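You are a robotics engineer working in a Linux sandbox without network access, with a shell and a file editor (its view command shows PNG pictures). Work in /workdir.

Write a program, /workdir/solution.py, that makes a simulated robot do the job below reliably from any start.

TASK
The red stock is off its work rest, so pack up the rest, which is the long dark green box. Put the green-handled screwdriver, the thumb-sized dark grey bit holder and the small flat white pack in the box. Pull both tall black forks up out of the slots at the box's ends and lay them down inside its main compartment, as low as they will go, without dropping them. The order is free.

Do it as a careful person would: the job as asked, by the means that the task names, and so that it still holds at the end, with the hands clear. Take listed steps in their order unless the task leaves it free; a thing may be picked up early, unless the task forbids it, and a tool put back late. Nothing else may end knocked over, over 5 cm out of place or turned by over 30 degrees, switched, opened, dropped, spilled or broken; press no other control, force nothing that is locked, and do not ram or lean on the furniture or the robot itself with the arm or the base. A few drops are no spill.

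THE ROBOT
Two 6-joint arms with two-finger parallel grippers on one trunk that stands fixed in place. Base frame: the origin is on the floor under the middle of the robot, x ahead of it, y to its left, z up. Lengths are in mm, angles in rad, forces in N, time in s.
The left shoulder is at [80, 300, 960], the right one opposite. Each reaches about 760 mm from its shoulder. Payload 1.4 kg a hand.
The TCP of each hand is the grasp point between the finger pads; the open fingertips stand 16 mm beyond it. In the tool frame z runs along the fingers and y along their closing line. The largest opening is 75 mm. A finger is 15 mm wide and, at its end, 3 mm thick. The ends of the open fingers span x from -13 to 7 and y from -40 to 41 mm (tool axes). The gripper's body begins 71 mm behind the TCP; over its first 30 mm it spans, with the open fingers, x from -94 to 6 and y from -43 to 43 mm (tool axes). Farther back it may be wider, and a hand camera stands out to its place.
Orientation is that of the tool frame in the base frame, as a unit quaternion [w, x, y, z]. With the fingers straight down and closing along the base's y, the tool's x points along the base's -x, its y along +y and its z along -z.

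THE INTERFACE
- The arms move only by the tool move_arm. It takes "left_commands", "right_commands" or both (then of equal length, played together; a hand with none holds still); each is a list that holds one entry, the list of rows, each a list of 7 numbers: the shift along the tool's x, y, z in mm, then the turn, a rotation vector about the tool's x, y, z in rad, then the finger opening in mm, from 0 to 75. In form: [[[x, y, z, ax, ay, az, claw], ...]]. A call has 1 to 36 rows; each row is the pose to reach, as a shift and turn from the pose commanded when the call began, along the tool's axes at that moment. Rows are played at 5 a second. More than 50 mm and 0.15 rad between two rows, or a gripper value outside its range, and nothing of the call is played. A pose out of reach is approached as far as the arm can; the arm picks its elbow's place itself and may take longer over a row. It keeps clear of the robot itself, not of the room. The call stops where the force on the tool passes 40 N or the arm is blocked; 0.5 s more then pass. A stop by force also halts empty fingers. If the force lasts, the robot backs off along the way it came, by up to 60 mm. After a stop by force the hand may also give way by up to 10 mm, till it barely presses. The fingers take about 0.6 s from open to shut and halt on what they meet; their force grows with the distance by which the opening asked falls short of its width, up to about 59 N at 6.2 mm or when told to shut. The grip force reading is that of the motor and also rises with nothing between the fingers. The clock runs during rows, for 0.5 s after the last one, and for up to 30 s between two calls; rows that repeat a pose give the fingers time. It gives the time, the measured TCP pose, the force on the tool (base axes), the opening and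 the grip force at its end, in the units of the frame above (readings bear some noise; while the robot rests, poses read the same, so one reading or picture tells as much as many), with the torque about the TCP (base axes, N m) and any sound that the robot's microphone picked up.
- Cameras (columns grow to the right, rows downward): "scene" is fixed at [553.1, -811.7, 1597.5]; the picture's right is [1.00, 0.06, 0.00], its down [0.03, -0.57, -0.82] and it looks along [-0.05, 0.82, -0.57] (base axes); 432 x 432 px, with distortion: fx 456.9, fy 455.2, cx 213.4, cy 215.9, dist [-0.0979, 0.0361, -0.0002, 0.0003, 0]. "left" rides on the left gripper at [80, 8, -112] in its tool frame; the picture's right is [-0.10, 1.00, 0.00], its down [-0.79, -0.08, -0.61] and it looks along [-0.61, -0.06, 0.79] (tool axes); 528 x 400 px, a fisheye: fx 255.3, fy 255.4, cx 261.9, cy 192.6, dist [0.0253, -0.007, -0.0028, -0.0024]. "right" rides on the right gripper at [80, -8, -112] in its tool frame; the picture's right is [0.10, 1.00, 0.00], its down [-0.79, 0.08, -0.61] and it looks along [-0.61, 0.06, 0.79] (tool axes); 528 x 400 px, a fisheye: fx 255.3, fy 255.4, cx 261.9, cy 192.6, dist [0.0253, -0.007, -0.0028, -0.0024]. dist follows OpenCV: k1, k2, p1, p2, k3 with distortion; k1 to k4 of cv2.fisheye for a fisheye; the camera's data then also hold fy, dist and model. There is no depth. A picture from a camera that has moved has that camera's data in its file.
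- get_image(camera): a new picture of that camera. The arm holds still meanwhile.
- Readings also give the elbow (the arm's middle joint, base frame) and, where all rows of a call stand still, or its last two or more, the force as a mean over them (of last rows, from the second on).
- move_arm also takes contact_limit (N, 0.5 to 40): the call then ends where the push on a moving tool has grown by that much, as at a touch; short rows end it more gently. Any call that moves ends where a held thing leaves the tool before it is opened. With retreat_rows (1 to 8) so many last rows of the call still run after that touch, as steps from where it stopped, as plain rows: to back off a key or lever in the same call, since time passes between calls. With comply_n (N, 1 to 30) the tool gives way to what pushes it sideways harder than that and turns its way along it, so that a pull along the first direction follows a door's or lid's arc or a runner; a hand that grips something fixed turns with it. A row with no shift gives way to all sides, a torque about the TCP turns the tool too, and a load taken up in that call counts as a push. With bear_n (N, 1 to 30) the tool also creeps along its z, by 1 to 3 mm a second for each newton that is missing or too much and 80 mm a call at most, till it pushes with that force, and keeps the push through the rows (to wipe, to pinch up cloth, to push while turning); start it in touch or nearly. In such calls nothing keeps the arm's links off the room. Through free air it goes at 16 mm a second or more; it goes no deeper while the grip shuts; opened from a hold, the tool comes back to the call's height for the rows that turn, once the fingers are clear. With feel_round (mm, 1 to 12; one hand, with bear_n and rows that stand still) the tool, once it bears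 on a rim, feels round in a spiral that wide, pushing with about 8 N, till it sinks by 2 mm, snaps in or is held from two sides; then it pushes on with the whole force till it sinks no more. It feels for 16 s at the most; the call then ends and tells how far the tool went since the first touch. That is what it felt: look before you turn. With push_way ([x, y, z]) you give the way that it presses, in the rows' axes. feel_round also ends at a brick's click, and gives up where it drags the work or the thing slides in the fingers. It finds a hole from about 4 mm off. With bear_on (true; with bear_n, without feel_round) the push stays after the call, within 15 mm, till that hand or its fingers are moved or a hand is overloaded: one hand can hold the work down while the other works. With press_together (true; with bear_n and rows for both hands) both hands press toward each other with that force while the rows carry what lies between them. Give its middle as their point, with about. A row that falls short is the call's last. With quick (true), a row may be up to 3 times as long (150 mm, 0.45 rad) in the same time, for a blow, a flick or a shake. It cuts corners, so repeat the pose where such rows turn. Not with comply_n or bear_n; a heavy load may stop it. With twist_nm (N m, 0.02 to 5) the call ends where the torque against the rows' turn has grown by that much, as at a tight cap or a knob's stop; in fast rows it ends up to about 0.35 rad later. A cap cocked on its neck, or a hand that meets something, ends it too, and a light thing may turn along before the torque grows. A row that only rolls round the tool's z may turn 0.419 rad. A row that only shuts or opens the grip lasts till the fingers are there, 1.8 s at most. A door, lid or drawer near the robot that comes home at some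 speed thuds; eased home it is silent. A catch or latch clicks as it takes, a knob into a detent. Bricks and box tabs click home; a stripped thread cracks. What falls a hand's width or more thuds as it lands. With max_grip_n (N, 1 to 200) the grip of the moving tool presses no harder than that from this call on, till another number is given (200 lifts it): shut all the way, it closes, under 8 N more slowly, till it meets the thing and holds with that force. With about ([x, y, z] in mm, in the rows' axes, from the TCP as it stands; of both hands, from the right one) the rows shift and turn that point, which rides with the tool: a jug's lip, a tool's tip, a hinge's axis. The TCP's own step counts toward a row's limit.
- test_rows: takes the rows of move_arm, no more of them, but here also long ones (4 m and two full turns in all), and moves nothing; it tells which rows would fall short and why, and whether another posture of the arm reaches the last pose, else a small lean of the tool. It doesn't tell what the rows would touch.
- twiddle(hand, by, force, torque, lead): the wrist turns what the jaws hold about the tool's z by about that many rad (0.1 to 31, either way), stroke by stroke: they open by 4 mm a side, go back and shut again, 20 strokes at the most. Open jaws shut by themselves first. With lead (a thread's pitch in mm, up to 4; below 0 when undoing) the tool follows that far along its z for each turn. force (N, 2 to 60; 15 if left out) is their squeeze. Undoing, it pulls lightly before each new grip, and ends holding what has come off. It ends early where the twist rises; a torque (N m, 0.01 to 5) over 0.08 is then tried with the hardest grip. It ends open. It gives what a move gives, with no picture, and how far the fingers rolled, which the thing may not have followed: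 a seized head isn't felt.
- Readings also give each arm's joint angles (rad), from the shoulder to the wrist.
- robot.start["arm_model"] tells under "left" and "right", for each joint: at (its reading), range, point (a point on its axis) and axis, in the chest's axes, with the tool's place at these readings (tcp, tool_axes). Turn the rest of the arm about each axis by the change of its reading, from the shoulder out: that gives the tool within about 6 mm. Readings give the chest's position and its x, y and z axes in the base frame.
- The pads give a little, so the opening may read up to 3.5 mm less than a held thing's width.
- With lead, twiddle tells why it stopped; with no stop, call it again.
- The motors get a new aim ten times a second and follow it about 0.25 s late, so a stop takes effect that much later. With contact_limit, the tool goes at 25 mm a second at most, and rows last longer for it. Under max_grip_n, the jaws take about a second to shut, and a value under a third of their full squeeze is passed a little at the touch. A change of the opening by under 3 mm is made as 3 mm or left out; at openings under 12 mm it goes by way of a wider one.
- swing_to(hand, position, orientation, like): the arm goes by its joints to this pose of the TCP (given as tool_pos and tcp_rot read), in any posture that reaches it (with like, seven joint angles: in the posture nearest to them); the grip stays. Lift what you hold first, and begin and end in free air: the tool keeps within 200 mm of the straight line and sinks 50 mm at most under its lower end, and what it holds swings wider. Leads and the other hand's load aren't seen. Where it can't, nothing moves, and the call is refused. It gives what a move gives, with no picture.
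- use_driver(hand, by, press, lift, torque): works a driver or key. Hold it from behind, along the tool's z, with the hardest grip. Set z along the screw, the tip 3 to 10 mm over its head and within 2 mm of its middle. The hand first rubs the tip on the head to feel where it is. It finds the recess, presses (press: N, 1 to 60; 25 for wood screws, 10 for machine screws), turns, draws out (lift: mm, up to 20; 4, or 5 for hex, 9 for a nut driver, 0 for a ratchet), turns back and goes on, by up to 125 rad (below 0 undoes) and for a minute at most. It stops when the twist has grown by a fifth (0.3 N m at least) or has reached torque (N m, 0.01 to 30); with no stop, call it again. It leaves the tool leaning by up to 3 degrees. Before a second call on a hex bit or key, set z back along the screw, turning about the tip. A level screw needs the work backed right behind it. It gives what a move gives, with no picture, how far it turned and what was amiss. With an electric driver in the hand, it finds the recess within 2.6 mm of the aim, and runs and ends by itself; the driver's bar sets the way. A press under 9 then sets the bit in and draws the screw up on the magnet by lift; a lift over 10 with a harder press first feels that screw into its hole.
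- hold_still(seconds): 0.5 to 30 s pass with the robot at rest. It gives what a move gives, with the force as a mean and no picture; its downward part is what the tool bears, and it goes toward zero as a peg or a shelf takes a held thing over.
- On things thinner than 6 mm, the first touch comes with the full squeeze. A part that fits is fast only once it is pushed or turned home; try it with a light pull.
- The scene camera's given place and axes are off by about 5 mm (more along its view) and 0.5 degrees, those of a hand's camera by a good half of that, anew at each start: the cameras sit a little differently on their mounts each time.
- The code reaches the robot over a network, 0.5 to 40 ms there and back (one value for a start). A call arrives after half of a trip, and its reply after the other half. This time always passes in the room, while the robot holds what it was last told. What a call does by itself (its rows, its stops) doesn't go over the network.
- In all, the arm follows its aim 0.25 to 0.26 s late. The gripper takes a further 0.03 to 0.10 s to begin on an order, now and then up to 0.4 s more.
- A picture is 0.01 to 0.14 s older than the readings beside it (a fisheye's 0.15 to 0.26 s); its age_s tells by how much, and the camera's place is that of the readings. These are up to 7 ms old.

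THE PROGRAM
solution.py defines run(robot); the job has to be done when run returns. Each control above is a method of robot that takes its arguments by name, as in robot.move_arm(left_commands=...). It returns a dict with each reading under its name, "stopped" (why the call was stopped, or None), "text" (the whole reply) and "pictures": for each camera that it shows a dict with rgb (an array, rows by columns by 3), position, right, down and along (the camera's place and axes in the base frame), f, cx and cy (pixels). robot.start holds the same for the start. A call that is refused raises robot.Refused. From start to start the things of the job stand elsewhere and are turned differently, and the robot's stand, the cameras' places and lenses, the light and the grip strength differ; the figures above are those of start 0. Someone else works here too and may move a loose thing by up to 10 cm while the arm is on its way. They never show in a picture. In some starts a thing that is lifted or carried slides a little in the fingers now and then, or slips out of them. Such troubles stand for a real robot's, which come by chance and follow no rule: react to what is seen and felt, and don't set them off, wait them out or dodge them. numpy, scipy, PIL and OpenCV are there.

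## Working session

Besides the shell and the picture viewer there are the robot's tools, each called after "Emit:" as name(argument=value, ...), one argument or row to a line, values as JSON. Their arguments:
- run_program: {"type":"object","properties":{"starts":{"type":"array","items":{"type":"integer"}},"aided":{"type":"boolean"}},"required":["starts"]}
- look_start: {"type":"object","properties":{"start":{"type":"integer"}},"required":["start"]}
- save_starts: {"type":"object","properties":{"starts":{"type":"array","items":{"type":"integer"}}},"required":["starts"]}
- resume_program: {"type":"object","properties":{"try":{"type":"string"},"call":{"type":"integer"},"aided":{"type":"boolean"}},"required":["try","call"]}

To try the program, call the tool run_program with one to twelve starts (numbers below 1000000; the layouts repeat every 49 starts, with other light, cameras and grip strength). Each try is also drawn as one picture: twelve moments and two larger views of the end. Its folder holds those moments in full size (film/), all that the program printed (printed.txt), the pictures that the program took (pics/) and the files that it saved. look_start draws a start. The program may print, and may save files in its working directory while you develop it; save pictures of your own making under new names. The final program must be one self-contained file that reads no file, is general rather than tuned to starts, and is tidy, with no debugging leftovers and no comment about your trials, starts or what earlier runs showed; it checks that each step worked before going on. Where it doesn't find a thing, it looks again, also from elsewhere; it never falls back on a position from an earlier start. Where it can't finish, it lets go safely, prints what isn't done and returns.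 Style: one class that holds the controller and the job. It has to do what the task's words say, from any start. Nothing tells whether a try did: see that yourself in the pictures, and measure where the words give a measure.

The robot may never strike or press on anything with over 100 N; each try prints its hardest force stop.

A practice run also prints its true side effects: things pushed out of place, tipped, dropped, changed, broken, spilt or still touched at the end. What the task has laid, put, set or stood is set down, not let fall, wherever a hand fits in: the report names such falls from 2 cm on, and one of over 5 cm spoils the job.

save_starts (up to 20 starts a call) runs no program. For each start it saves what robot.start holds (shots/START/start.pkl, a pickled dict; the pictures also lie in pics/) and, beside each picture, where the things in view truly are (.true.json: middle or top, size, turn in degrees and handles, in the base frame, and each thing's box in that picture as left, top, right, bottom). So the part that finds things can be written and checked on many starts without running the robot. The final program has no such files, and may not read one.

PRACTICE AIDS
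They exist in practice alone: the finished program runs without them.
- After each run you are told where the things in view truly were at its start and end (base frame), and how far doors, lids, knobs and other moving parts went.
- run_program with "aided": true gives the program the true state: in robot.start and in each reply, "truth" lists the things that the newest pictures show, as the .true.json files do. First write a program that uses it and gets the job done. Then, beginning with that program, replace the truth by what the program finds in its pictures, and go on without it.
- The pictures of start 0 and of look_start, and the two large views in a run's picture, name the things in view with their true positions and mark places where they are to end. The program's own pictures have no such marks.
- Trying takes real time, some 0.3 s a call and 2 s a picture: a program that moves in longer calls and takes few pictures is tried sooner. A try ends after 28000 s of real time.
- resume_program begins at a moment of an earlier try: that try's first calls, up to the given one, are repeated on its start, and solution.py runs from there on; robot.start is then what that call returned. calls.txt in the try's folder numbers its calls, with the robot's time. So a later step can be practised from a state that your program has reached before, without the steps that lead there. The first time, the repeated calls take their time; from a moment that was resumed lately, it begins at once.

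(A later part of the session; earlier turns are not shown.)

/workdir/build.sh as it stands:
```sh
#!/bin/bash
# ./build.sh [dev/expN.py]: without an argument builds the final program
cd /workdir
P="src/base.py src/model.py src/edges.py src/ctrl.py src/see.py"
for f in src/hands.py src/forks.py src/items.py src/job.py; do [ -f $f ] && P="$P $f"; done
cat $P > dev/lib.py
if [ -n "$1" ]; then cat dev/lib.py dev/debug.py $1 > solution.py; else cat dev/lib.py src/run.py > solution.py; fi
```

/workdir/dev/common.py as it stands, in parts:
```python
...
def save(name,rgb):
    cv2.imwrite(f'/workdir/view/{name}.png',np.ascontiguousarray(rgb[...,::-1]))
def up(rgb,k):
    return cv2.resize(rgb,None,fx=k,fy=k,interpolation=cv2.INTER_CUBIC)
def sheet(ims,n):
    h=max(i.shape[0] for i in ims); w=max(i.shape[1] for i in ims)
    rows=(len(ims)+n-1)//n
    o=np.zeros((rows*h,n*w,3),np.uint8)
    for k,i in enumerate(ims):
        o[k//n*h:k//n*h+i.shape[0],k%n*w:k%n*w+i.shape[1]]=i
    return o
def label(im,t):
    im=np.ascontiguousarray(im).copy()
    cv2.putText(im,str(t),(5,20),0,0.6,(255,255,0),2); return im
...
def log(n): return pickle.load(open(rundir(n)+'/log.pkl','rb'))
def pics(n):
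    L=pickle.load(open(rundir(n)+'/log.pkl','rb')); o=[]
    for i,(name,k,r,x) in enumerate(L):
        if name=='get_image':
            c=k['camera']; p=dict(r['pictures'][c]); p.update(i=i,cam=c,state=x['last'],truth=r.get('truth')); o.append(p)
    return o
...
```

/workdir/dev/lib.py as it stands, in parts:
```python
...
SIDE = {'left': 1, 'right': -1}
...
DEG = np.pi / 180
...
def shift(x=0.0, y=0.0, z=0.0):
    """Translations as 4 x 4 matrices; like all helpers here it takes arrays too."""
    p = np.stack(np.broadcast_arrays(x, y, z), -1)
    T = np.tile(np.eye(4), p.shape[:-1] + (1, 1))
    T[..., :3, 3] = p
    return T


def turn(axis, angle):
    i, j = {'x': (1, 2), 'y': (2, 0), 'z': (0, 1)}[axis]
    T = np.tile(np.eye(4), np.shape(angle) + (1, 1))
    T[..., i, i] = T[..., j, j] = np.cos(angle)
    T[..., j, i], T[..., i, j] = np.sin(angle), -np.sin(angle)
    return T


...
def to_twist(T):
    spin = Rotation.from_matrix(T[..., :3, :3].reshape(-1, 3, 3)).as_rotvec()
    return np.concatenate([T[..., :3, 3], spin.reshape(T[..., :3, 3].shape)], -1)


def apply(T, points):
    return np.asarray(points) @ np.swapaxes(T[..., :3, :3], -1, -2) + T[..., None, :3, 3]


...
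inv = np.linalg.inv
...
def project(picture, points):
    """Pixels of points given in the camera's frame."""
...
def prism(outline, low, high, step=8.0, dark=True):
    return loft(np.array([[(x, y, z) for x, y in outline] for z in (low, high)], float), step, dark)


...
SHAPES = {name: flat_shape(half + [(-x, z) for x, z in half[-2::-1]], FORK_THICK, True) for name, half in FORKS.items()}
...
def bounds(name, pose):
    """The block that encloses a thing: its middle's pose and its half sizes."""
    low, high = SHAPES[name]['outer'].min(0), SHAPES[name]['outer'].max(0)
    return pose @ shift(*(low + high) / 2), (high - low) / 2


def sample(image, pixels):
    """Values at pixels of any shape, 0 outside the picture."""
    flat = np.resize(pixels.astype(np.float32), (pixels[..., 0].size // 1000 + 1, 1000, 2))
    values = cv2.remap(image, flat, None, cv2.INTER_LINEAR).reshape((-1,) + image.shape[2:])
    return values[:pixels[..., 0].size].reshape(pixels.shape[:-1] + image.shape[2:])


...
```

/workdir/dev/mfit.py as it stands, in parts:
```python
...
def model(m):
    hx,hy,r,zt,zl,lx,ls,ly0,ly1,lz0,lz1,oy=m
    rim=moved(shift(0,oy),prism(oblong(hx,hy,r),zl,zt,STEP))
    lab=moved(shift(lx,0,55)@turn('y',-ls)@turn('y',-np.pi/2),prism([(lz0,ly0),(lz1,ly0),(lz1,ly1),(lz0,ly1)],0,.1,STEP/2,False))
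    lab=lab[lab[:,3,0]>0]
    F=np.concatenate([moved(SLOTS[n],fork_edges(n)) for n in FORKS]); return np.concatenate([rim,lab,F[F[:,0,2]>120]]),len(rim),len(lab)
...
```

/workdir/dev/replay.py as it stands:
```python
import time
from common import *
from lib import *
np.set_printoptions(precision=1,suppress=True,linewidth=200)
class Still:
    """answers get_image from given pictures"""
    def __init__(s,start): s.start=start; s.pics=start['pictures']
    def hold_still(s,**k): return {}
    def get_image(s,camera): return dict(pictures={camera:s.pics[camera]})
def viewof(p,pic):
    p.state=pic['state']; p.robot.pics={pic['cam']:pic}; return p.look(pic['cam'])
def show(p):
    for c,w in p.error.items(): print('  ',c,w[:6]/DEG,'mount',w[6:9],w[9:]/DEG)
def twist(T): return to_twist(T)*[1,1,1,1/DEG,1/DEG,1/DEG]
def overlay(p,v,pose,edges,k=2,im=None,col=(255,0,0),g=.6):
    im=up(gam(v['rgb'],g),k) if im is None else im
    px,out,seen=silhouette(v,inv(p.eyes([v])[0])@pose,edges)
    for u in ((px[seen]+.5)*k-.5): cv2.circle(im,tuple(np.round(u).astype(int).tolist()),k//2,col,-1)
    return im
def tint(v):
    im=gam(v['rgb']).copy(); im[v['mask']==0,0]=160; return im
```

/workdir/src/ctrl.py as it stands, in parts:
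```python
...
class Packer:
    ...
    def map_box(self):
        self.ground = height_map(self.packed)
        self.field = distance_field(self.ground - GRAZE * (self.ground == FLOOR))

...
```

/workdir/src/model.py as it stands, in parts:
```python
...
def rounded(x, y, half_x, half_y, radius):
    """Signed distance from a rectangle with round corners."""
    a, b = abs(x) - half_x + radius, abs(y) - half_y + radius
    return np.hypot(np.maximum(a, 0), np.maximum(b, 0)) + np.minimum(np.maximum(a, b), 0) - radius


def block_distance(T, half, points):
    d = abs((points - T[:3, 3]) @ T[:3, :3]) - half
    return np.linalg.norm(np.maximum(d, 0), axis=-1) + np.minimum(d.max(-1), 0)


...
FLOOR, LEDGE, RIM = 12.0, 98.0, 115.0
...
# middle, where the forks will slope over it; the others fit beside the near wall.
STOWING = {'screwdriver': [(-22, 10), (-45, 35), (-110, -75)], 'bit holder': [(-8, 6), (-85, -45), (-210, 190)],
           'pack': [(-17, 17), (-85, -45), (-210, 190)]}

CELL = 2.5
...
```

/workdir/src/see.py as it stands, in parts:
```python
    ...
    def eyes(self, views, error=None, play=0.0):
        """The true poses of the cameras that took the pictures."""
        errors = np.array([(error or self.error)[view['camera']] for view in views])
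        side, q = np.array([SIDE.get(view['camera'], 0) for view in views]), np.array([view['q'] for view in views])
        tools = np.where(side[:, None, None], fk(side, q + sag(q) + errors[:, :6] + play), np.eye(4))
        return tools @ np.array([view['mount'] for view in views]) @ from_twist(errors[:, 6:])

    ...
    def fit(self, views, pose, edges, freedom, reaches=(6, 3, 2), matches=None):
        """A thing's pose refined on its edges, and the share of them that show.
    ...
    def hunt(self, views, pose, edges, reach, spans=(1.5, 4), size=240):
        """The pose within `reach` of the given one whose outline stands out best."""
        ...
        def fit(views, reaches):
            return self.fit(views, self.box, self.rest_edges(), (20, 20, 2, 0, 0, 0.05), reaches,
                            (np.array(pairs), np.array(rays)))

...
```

View /workdir/view/a.png

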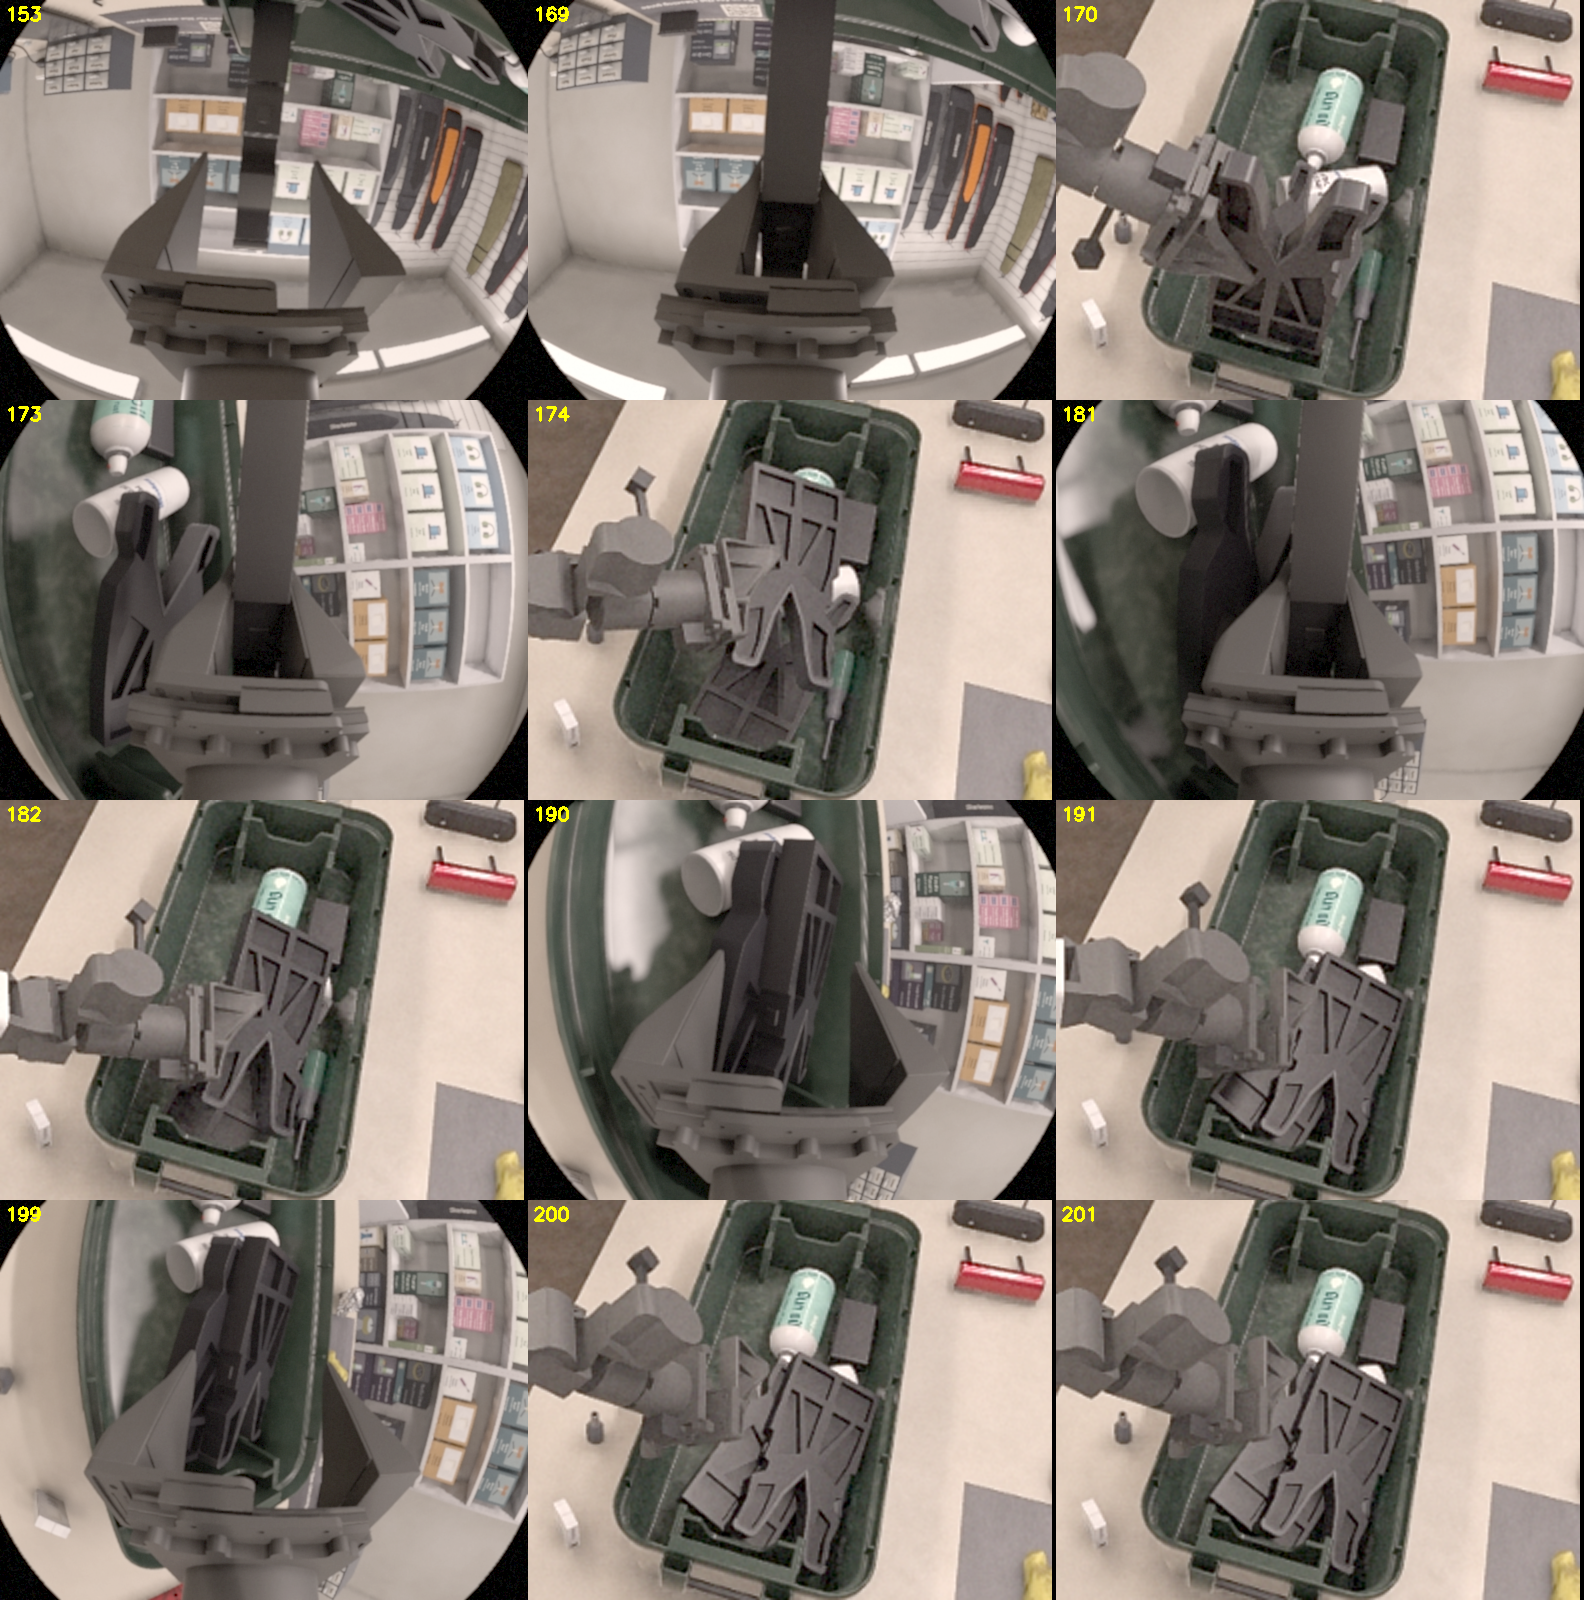

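```bash
cd /workdir
cd dev; cat > t34.py <<'E'
from common import *
P={p['i']:p for p in pics('14:14')}
Q={p['i']:p for p in pics('14:11')}
print(list(Q))
ims=[]
for D,i in ((P,53),(P,56),(P,60),(P,205),(P,209),(P,213),(P,50),(Q,[k for k in Q if Q[k]['cam']=='scene'][2]),(Q,[k for k in Q if Q[k]['cam']!='scene'][14])):
        p=D[i]
        im=p['rgb']
        if p['cam']=='scene': im=up(im[130:430,40:430],1.33)
        ims.append(label(im,i))
save('a',sheet(ims,3))
E
python t34.py
```

```text
[1, 7, 10, 13, 16, 19, 22, 25, 29, 32, 35, 38, 41, 44, 47, 49, 50, 54, 57, 62, 81, 82, 92, 102, 103]
```

View /workdir/view/a.png

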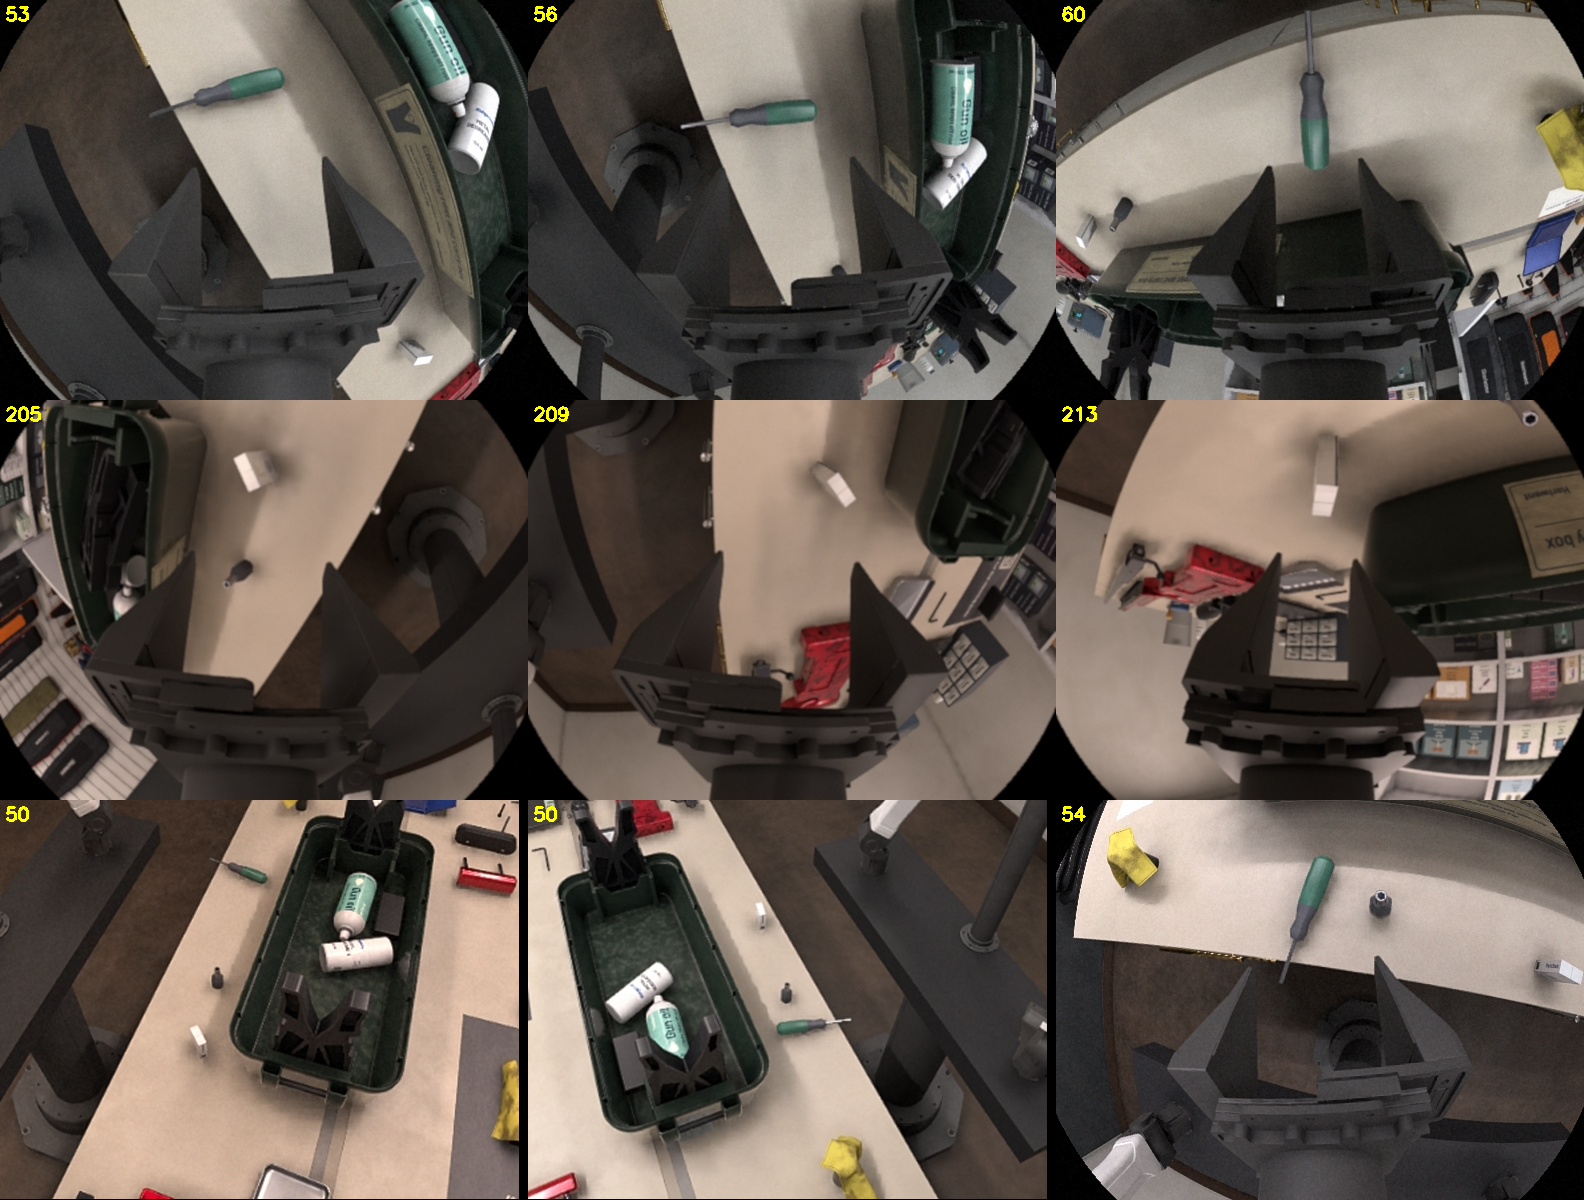

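```bash
cd /workdir; python - <<'E'
import re
s=open('src/model.py').read()
s=s.replace("""STOWING = {'screwdriver': [(-22, 10), (-45, 35), (-110, -75)], 'bit holder': [(-8, 6), (-85, -45), (-210, 190)],
           'pack': [(-17, 17), (-85, -45), (-210, 190)]}
""","""STOWING = {'screwdriver': [(-22, 10), (-45, 35), (-110, -75)], 'bit holder': [(-8, 6), (-85, -45), (20, 190)],
           'pack': [(-17, 17), (-85, -45), (20, 190)]}
# The strip of bench between the robot and the box.
STRIP = np.stack(np.meshgrid(np.arange(-320, -110, 3.0), np.arange(-450, 400, 3.0), indexing='ij'), -1)
""")
open('src/model.py','w').write(s)
s=open('src/see.py').read()
s+='''
    def spots(self, views, dark, height):
        """Places on the strip, best first, where the pictures agree on something small, dark or pale, at a height."""
        points, total, count = np.insert(STRIP, 2, height, -1), 0, 0.5
        for view, eye in zip(views, inv(self.box) @ self.eyes(views)):
            size = int(50 * view['f'] / np.linalg.norm(eye[:3, 3] - [-220, eye[1, 3] * (view['camera'] in SIDE), 0]))
            blobs = cv2.morphologyEx(cv2.GaussianBlur(view['grey'], (0, 0), 0.8),
                                     cv2.MORPH_BLACKHAT if dark else cv2.MORPH_TOPHAT, np.ones((size, size)))
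            local = apply(inv(eye), points)
            over_rim = points + (eye[:3, 3] - points) * (RIM - height) / (eye[2, 3] - height)
            pixels = project(view, local)
            seen = sample(view['mask'], pixels) * (local[..., 2] > 0)
            seen *= rounded(over_rim[..., 0], over_rim[..., 1], 134, 293, 50) > 4
            total, count = total + seen * np.tanh(sample(blobs, pixels) / (100 if dark else 40)), count + seen
        score = ndimage.gaussian_filter(total / count, 1.5)
        peaks = (score == ndimage.maximum_filter(score, 13)) & (score > 0.2)
        return STRIP[peaks][np.argsort(-score[peaks])]

    def find_item(self, name, views, others=()):
        """A small thing's pose on the strip, however it lies, or None; `others` are the blocks of things found before."""
        found = [(0.45, None)]
        for attitude, edges in SHAPES[name]['lies']:
            spots = self.spots(views, name != 'pack', attitude[2, 3] * (2 if name == 'pack' else 1))
            spots = [self.box @ shift(x, y) for x, y in spots]
            reach = 0.5 * np.ptp(edges[:, 0, :2], axis=0).max()
            for spot in [T for T in spots if all(block_distance(*block, T[:3, 3]) > 8 for block in others)][:4]:
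                pose = self.hunt(views, spot, edges[::2], (reach, reach, 0, 0, 0, np.pi), (1.5, 4), int(64 + 4 * reach))
                pose, share = self.fit(views, pose, edges, (3, 3, 1, 0, 0, 0.1), (4, 2))
                self.note('candidate', name, round(share, 2), (inv(self.box) @ spot)[:2, 3], to_twist(inv(self.box) @ pose) * [1, 1, 1, 57.3, 57.3, 57.3], attitude[:3, 2])
                found.append((share, pose @ attitude))
        return max(found, key=lambda each: each[0])[1]
'''
open('src/see.py','w').write(s)
E
./build.sh dev/exp5.py; cd dev; cat > t35.py <<'E'
from replay import *
import sys
class P(Packer):
    def note(s,*a): print('    ',*a)
def setup(run,ids):
    L=log(run); Q={p['i']:p for p in pics(run)}
    p=P(Still(L[0][2])); p.__dict__.update(L[ids[-1]+1][3]['own']); p.map_box()
    return p,[viewof(p,Q[i]) for i in ids],Q
if __name__=='__main__':
  ims=[]
  for run,ids in (('14:14',(50,53,56)),('14:14',(201,205,209)),('14:11',(50,54,57))):
    p,views,Q=setup(run,ids); print(run,ids,p.box[:3,3])
    print({t['name']:np.array(t['centre'])-p.box[:3,3] for t in Q[ids[0]]['truth'] if any(k in t['name'] for k in ('hex driver','bit holder','patch pack'))})
    others=[]; im=[None]*3
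    for name in STOWING:
        t=time.time(); pose=p.find_item(name,views,others); print(name,None if pose is None else twist(inv(p.box)@pose),'%.1fs'%(time.time()-t))
        if pose is not None:
            others.append(bounds(name,pose))
            a,e=max(SHAPES[name]['lies'],key=lambda l:l[0][2,:3]@pose[2,:3])
            im=[overlay(p,v,pose@inv(a),e,2,i) for v,i in zip(views,im)]
    ims+=[i[:800] for i in im[1:]]
  save('a',cv2.resize(sheet(ims,2),None,fx=.7,fy=.7,interpolation=cv2.INTER_AREA))
E
python t35.py
```

```text
14:14 (50, 53, 56) [675.9 102.8 899.4]
{'green hex driver': array([-254.9,  183.2,   11.6]), 'grey bit holder': array([-196.9, -111.8,   26.6]), 'white patch pack': array([-182.9, -245.8,   25.6])}
     candidate screwdriver 0.69 [-227.  162.] [-235.   170.2   -0.2   -0.     0.   167.5] [1. 0. 0.]
     candidate screwdriver 0.69 [-254.  171.] [-235.8  170.5   -0.4   -0.     0.   167.4] [1. 0. 0.]
     candidate screwdriver 0.27 [-206. -108.] [-202.7 -128.6   -0.3   -0.     0.   100.9] [1. 0. 0.]
     candidate screwdriver 0.19 [-317.  201.] [-318.5  241.7   -0.3    0.     0.   -86. ] [1. 0. 0.]
screwdriver [-235.8  170.5   12.1 -120.6   13.3  120.6] 3.3s
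     candidate bit holder 0.81 [-200. -132.] [-203.2 -119.5   -0.3   -0.    -0.     0.8] [0. 0. 1.]
     candidate bit holder 0.59 [-209. -102.] [-205.  -114.3    0.3    0.     0.    87.1] [0. 0. 1.]
     candidate bit holder 0.0 [-188. -234.] [-183.1 -233.     0.     0.    -0.   -79.5] [0. 0. 1.]
     candidate bit holder 0.14 [-119.   69.] [-109.9   59.     0.2    0.     0.   -39.4] [0. 0. 1.]
     candidate bit holder 0.51 [-206. -111.] [-205.2 -111.7    0.4    0.    -0.   103. ] [1. 0. 0.]
     candidate bit holder 0.0 [-182. -252.] [-177.5 -260.3    0.     0.    -0.   120.6] [1. 0. 0.]
     candidate bit holder 0.17 [-113.   63.] [-119.7   67.5    0.    -0.    -0.   -90.8] [1. 0. 0.]
     candidate bit holder 0.0 [-317. -450.] [-312.8 -449.9    0.     0.    -0.   -82.2] [1. 0. 0.]
bit holder [-203.2 -119.5   19.7   -0.    -0.     0.8] 1.4s
     candidate pack 0.83 [-182. -261.] [-190.7 -253.2   -0.3   -0.    -0.   -46.5] [0. 0. 1.]
     candidate pack 0.27 [-113.   42.] [-94.5  53.2   0.1   0.    0.  126.9] [0. 0. 1.]
     candidate pack 0.0 [-152.  360.] [-146.9  353.4    0.     0.     0.  -115.3] [0. 0. 1.]
     candidate pack 0.22 [-122.   87.] [-117.7   88.     0.1   -0.     0.    -1. ] [0. 0. 1.]
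     candidate pack 0.27 [-158.  399.] [-153.5  407.9    0.1   -0.     0.   163.7] [ 0. -1.  0.]
     candidate pack 0.3 [-167. -123.] [-173.5  -98.1   -0.     0.     0.   108.4] [ 0. -1.  0.]
     candidate pack 0.13 [-299.  -63.] [-288.7  -38.    -0.1   -0.     0.   179.9] [ 0. -1.  0.]
     candidate pack 0.2 [-302.  330.] [-289.3  310.5   -0.1   -0.    -0.    -1.7] [ 0. -1.  0.]
     candidate pack 0.16 [-113.   42.] [-87.3  52.7   0.3  -0.   -0.  -48.8] [1. 0. 0.]
     candidate pack 0.24 [-113.   84.] [-106.9   75.1    0.2    0.    -0.   131.4] [1. 0. 0.]
     candidate pack 0.0 [-155.  378.] [-151.7  363.9    0.     0.    -0.  -111. ] [1. 0. 0.]
     candidate pack 0.19 [-167. -138.] [-155.  -148.7   -0.    -0.     0.   -89.5] [1. 0. 0.]
pack [-190.7 -253.2   24.7   -0.    -0.   -46.5] 2.1s
14:14 (201, 205, 209) [675.9 102.8 899.4]
{'green hex driver': array([  98.1, -125.8,   23.6]), 'grey bit holder': array([-196.9, -111.8,   26.6]), 'white patch pack': array([-182.9, -245.8,   25.6])}
     candidate screwdriver 0.14 [-203. -126.] [-196.5 -112.2   -0.1    0.     0.  -125.2] [1. 0. 0.]
     candidate screwdriver 0.07 [-200. -261.] [-187.3 -276.3   -0.1   -0.    -0.   133.8] [1. 0. 0.]
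     candidate screwdriver 0.29 [-317. -450.] [-315.2 -491.1   -0.2    0.     0.   -88.3] [1. 0. 0.]
     candidate screwdriver 0.56 [-218.  399.] [-181.3  443.3    0.    -0.    -0.   -95.1] [1. 0. 0.]
screwdriver [-181.3  443.3   12.5   73.    66.8  -73. ] 3.0s
     candidate bit holder 0.61 [-203. -132.] [-203.  -120.7    0.2    0.     0.    37.3] [0. 0. 1.]
     candidate bit holder 0.0 [-200. -264.] [-201.1 -264.7    0.    -0.     0.    81.8] [0. 0. 1.]
     candidate bit holder 0.0 [-311. -450.] [-313.2 -452.4    0.    -0.     0.    10.6] [0. 0. 1.]
     candidate bit holder 0.62 [-218.  399.] [-222.6  401.4   -0.     0.     0.   131.1] [0. 0. 1.]
     candidate bit holder 0.46 [-203. -126.] [-198.8 -110.9   -0.1   -0.     0.    69. ] [1. 0. 0.]
     candidate bit holder 0.0 [-200. -261.] [-204.2 -258.     0.    -0.     0.   137.3] [1. 0. 0.]
     candidate bit holder 0.46 [-317. -450.] [-313.8 -450.1    0.1   -0.    -0.   -85.6] [1. 0. 0.]
bit holder [-222.6  401.4   20.     0.     0.   131.1] 0.8s
     candidate pack 0.83 [-194. -252.] [-189.  -255.    -0.3    0.     0.   134.9] [0. 0. 1.]
     candidate pack 0.0 [-275.  135.] [-280.6  151.2    0.    -0.     0.    99.7] [0. 0. 1.]
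     candidate pack 0.0 [-269.   96.] [-281.   112.9    0.    -0.    -0.   101.3] [0. 0. 1.]
     candidate pack 0.0 [-278.  180.] [-280.7  162.    -0.    -0.    -0.   102.1] [0. 0. 1.]
     candidate pack 0.0 [-287.  168.] [-283.1  189.5    0.     0.    -0.  -170.6] [ 0. -1.  0.]
     candidate pack 0.42 [-290.  216.] [-283.7  191.     0.    -0.    -0.     6. ] [ 0. -1.  0.]
     candidate pack 0.0 [-281.  126.] [-284.4  143.1    0.    -0.     0.    10.6] [ 0. -1.  0.]
     candidate pack 0.0 [-182. -117.] [-169.4 -135.9    0.    -0.    -0.    65. ] [ 0. -1.  0.]
     candidate pack 0.29 [-185. -255.] [-184.2 -255.1    0.3    0.    -0.   -49.8] [1. 0. 0.]
     candidate pack 0.32 [-281.  150.] [-286.1  131.     0.1   -0.    -0.    94.2] [1. 0. 0.]
     candidate pack 0.35 [-275.  108.] [-286.3  130.7    0.1   -0.    -0.    93.4] [1. 0. 0.]
     candidate pack 0.0 [-182. -129.] [-177.4 -134.5    0.    -0.     0.   137.9] [1. 0. 0.]
pack [-189.  -255.    24.7    0.     0.   134.9] 1.2s
14:11 (50, 54, 57) [682.3 -86.  896.8]
{'green hex driver': array([-261.3,  172. ,   14.2]), 'grey bit holder': array([-238.3,   94. ,   29.2]), 'white patch pack': array([-266.3, -109. ,   28.2])}
     candidate screwdriver 0.17 [-242.   99.] [-238.4   69.4   -0.2   -0.    -0.   -88. ] [1. 0. 0.]
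     candidate screwdriver 0.63 [-248.  177.] [-235.1  170.3   -0.2   -0.     0.   166.8] [1. 0. 0.]
     candidate screwdriver 0.6 [-275.  180.] [-235.3  170.3   -0.1   -0.     0.   167.3] [1. 0. 0.]
     candidate screwdriver 0.26 [-317.  201.] [-318.9  236.    -0.1    0.    -0.    85.2] [1. 0. 0.]
screwdriver [-235.1  170.3   12.3 -120.3   14.   120.3] 2.5s
     candidate bit holder 0.61 [-242.   99.] [-239.2   98.5   -0.2   -0.     0.  -161.1] [0. 0. 1.]
     candidate bit holder 0.25 [-278.  -87.] [-273.2  -93.4    0.    -0.    -0.    16.7] [0. 0. 1.]
     candidate bit holder 0.0 [-209.  399.] [-219.5  409.5   -0.     0.    -0.  -164.7] [0. 0. 1.]
     candidate bit holder 0.2 [-119.    3.] [-109.5   -8.3    0.1   -0.     0.  -107. ] [0. 0. 1.]
     candidate bit holder 0.32 [-242.   99.] [-235.1   89.8    0.1    0.     0.   -68.3] [1. 0. 0.]
     candidate bit holder 0.3 [-278.  -93.] [-276.8  -97.1   -0.     0.    -0.  -133.3] [1. 0. 0.]
     candidate bit holder 0.14 [-113.    3.] [-119.7    2.     0.1   -0.    -0.   -97.6] [1. 0. 0.]
     candidate bit holder 0.0 [-113.  -51.] [-118.5  -50.8   -0.     0.    -0.   -95.4] [1. 0. 0.]
bit holder [-239.2   98.5   19.8   -0.     0.  -161.1] 1.0s
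     candidate pack 0.0 [-113. -408.] [ -95.  -390.    -0.    -0.    -0.   167.4] [0. 0. 1.]
     candidate pack 0.49 [-122.  -51.] [-128.5  -48.4   -0.1   -0.    -0.    89.7] [0. 0. 1.]
     candidate pack 0.6 [-272. -108.] [-269.  -104.3   -0.2   -0.     0.    83.2] [0. 0. 1.]
     candidate pack 0.15 [-284.  153.] [-280.8  138.9   -0.     0.    -0.    81.4] [0. 0. 1.]
     candidate pack 0.17 [-224.  132.] [-216.2  123.9   -0.3    0.    -0.    17.1] [ 0. -1.  0.]
     candidate pack 0.15 [-293.  -90.] [-290.9  -65.     0.1   -0.     0.   180. ] [ 0. -1.  0.]
     candidate pack 0.12 [-293.   90.] [-290.1  114.8   -0.     0.    -0.  -179.6] [ 0. -1.  0.]
     candidate pack 0.32 [-113. -429.] [ -90.6 -436.6   -0.2   -0.    -0.  -169.1] [ 0. -1.  0.]
     candidate pack 0.15 [-218.  135.] [-215.   119.     0.1   -0.    -0.   -91.8] [1. 0. 0.]
     candidate pack 0.26 [-113. -447.] [ -91.4 -421.9   -0.1    0.    -0.  -156.4] [1. 0. 0.]
     candidate pack 0.1 [-290.  159.] [-285.7  135.8    0.1   -0.     0.    85.7] [1. 0. 0.]
     candidate pack 0.33 [-113.  -66.] [-118.6  -50.3    0.2   -0.    -0.    91. ] [1. 0. 0.]
pack [-269.  -104.3   24.8   -0.     0.    83.2] 1.5s
```

```bash
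cd /workdir/dev; cat > t36.py <<'E'
from t35 import *
ims=[]
def crop(p,v,pose,e,k=5):
    im=overlay(p,v,pose,e,k,g=.9); c=project(v,apply(inv(p.eyes([v])[0])@pose,[[0,0,25]]))[0]*k
    x,y=np.clip(c.astype(int)-200,0,None); return im[y:y+400,x:x+400]
p,views,Q=setup('14:14',(205,209,213))
a,e=SHAPES['pack']['lies'][0]
pose=p.box@shift(-189,-255)@turn('z',134.9*DEG)
for vs in (views[:1],views[1:2],views[2:],views[:2],views):
    T=p.hunt(vs,pose,e,(15,15,0,0,0,.5),size=64); T,s=p.fit(vs,T,e,(3,3,1,0,0,.1),(4,2)); print(twist(inv(p.box)@T),s)
    if len(vs)==1: ims.append(crop(p,vs[0],T,e))
T,s=p.fit(views,T,e,(3,3,10,0,0,.1),(6,4,2)); print('free z',twist(inv(p.box)@T),s)
ims+=[crop(p,views[2],pose,prism([(18,7),(-18,7),(-18,-7),(18,-7)],0,50,4))]
p,views,Q=setup('14:14',(205,60))
a,e=SHAPES['bit holder']['lies'][0]
for v in views:
    T=p.hunt([v],p.box@shift(-203,-120),e,(15,15,0,0,0,.5),size=64); T,s=p.fit([v],T,e,(3,3,1,0,0,.1),(4,2)); print(twist(inv(p.box)@T),s); ims.append(crop(p,v,T,e))
p,views,Q=setup('14:11',(54,57))
for v in views:
    T=p.hunt([v],p.box@shift(-239,98),e,(15,15,0,0,0,.5),size=64); T,s=p.fit([v],T,e,(3,3,1,0,0,.1),(4,2)); print(twist(inv(p.box)@T),s); ims.append(crop(p,v,T,e))
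save('a',sheet(ims,4))
E
python t36.py
```

```text
[-189.5 -255.5   -0.1    0.     0.   134.9] 0.7692307692307693
[-189.2 -255.    -0.1    0.    -0.   134.6] 0.9230769230769231
[-194.3 -250.8   -0.5    0.    -0.   135.5] 0.7692307692307693
[-189.3 -255.2   -0.2    0.     0.   135. ] 0.8076923076923077
[-189.5 -255.4   -0.4    0.     0.   135.1] 0.6923076923076923
free z [-188.9 -255.5   -2.     0.     0.   134.9] 0.6794871794871795
[-203.8 -122.5    0.    -0.    -0.    -8.4] 0.0
[-205.9 -111.7   -0.1   -0.     0.    11.2] 0.625
[-243.2   98.1   -0.     0.     0.   -27.7] 0.75
[-239.4  100.5   -0.    -0.    -0.    -7.4] 0.6666666666666666
```

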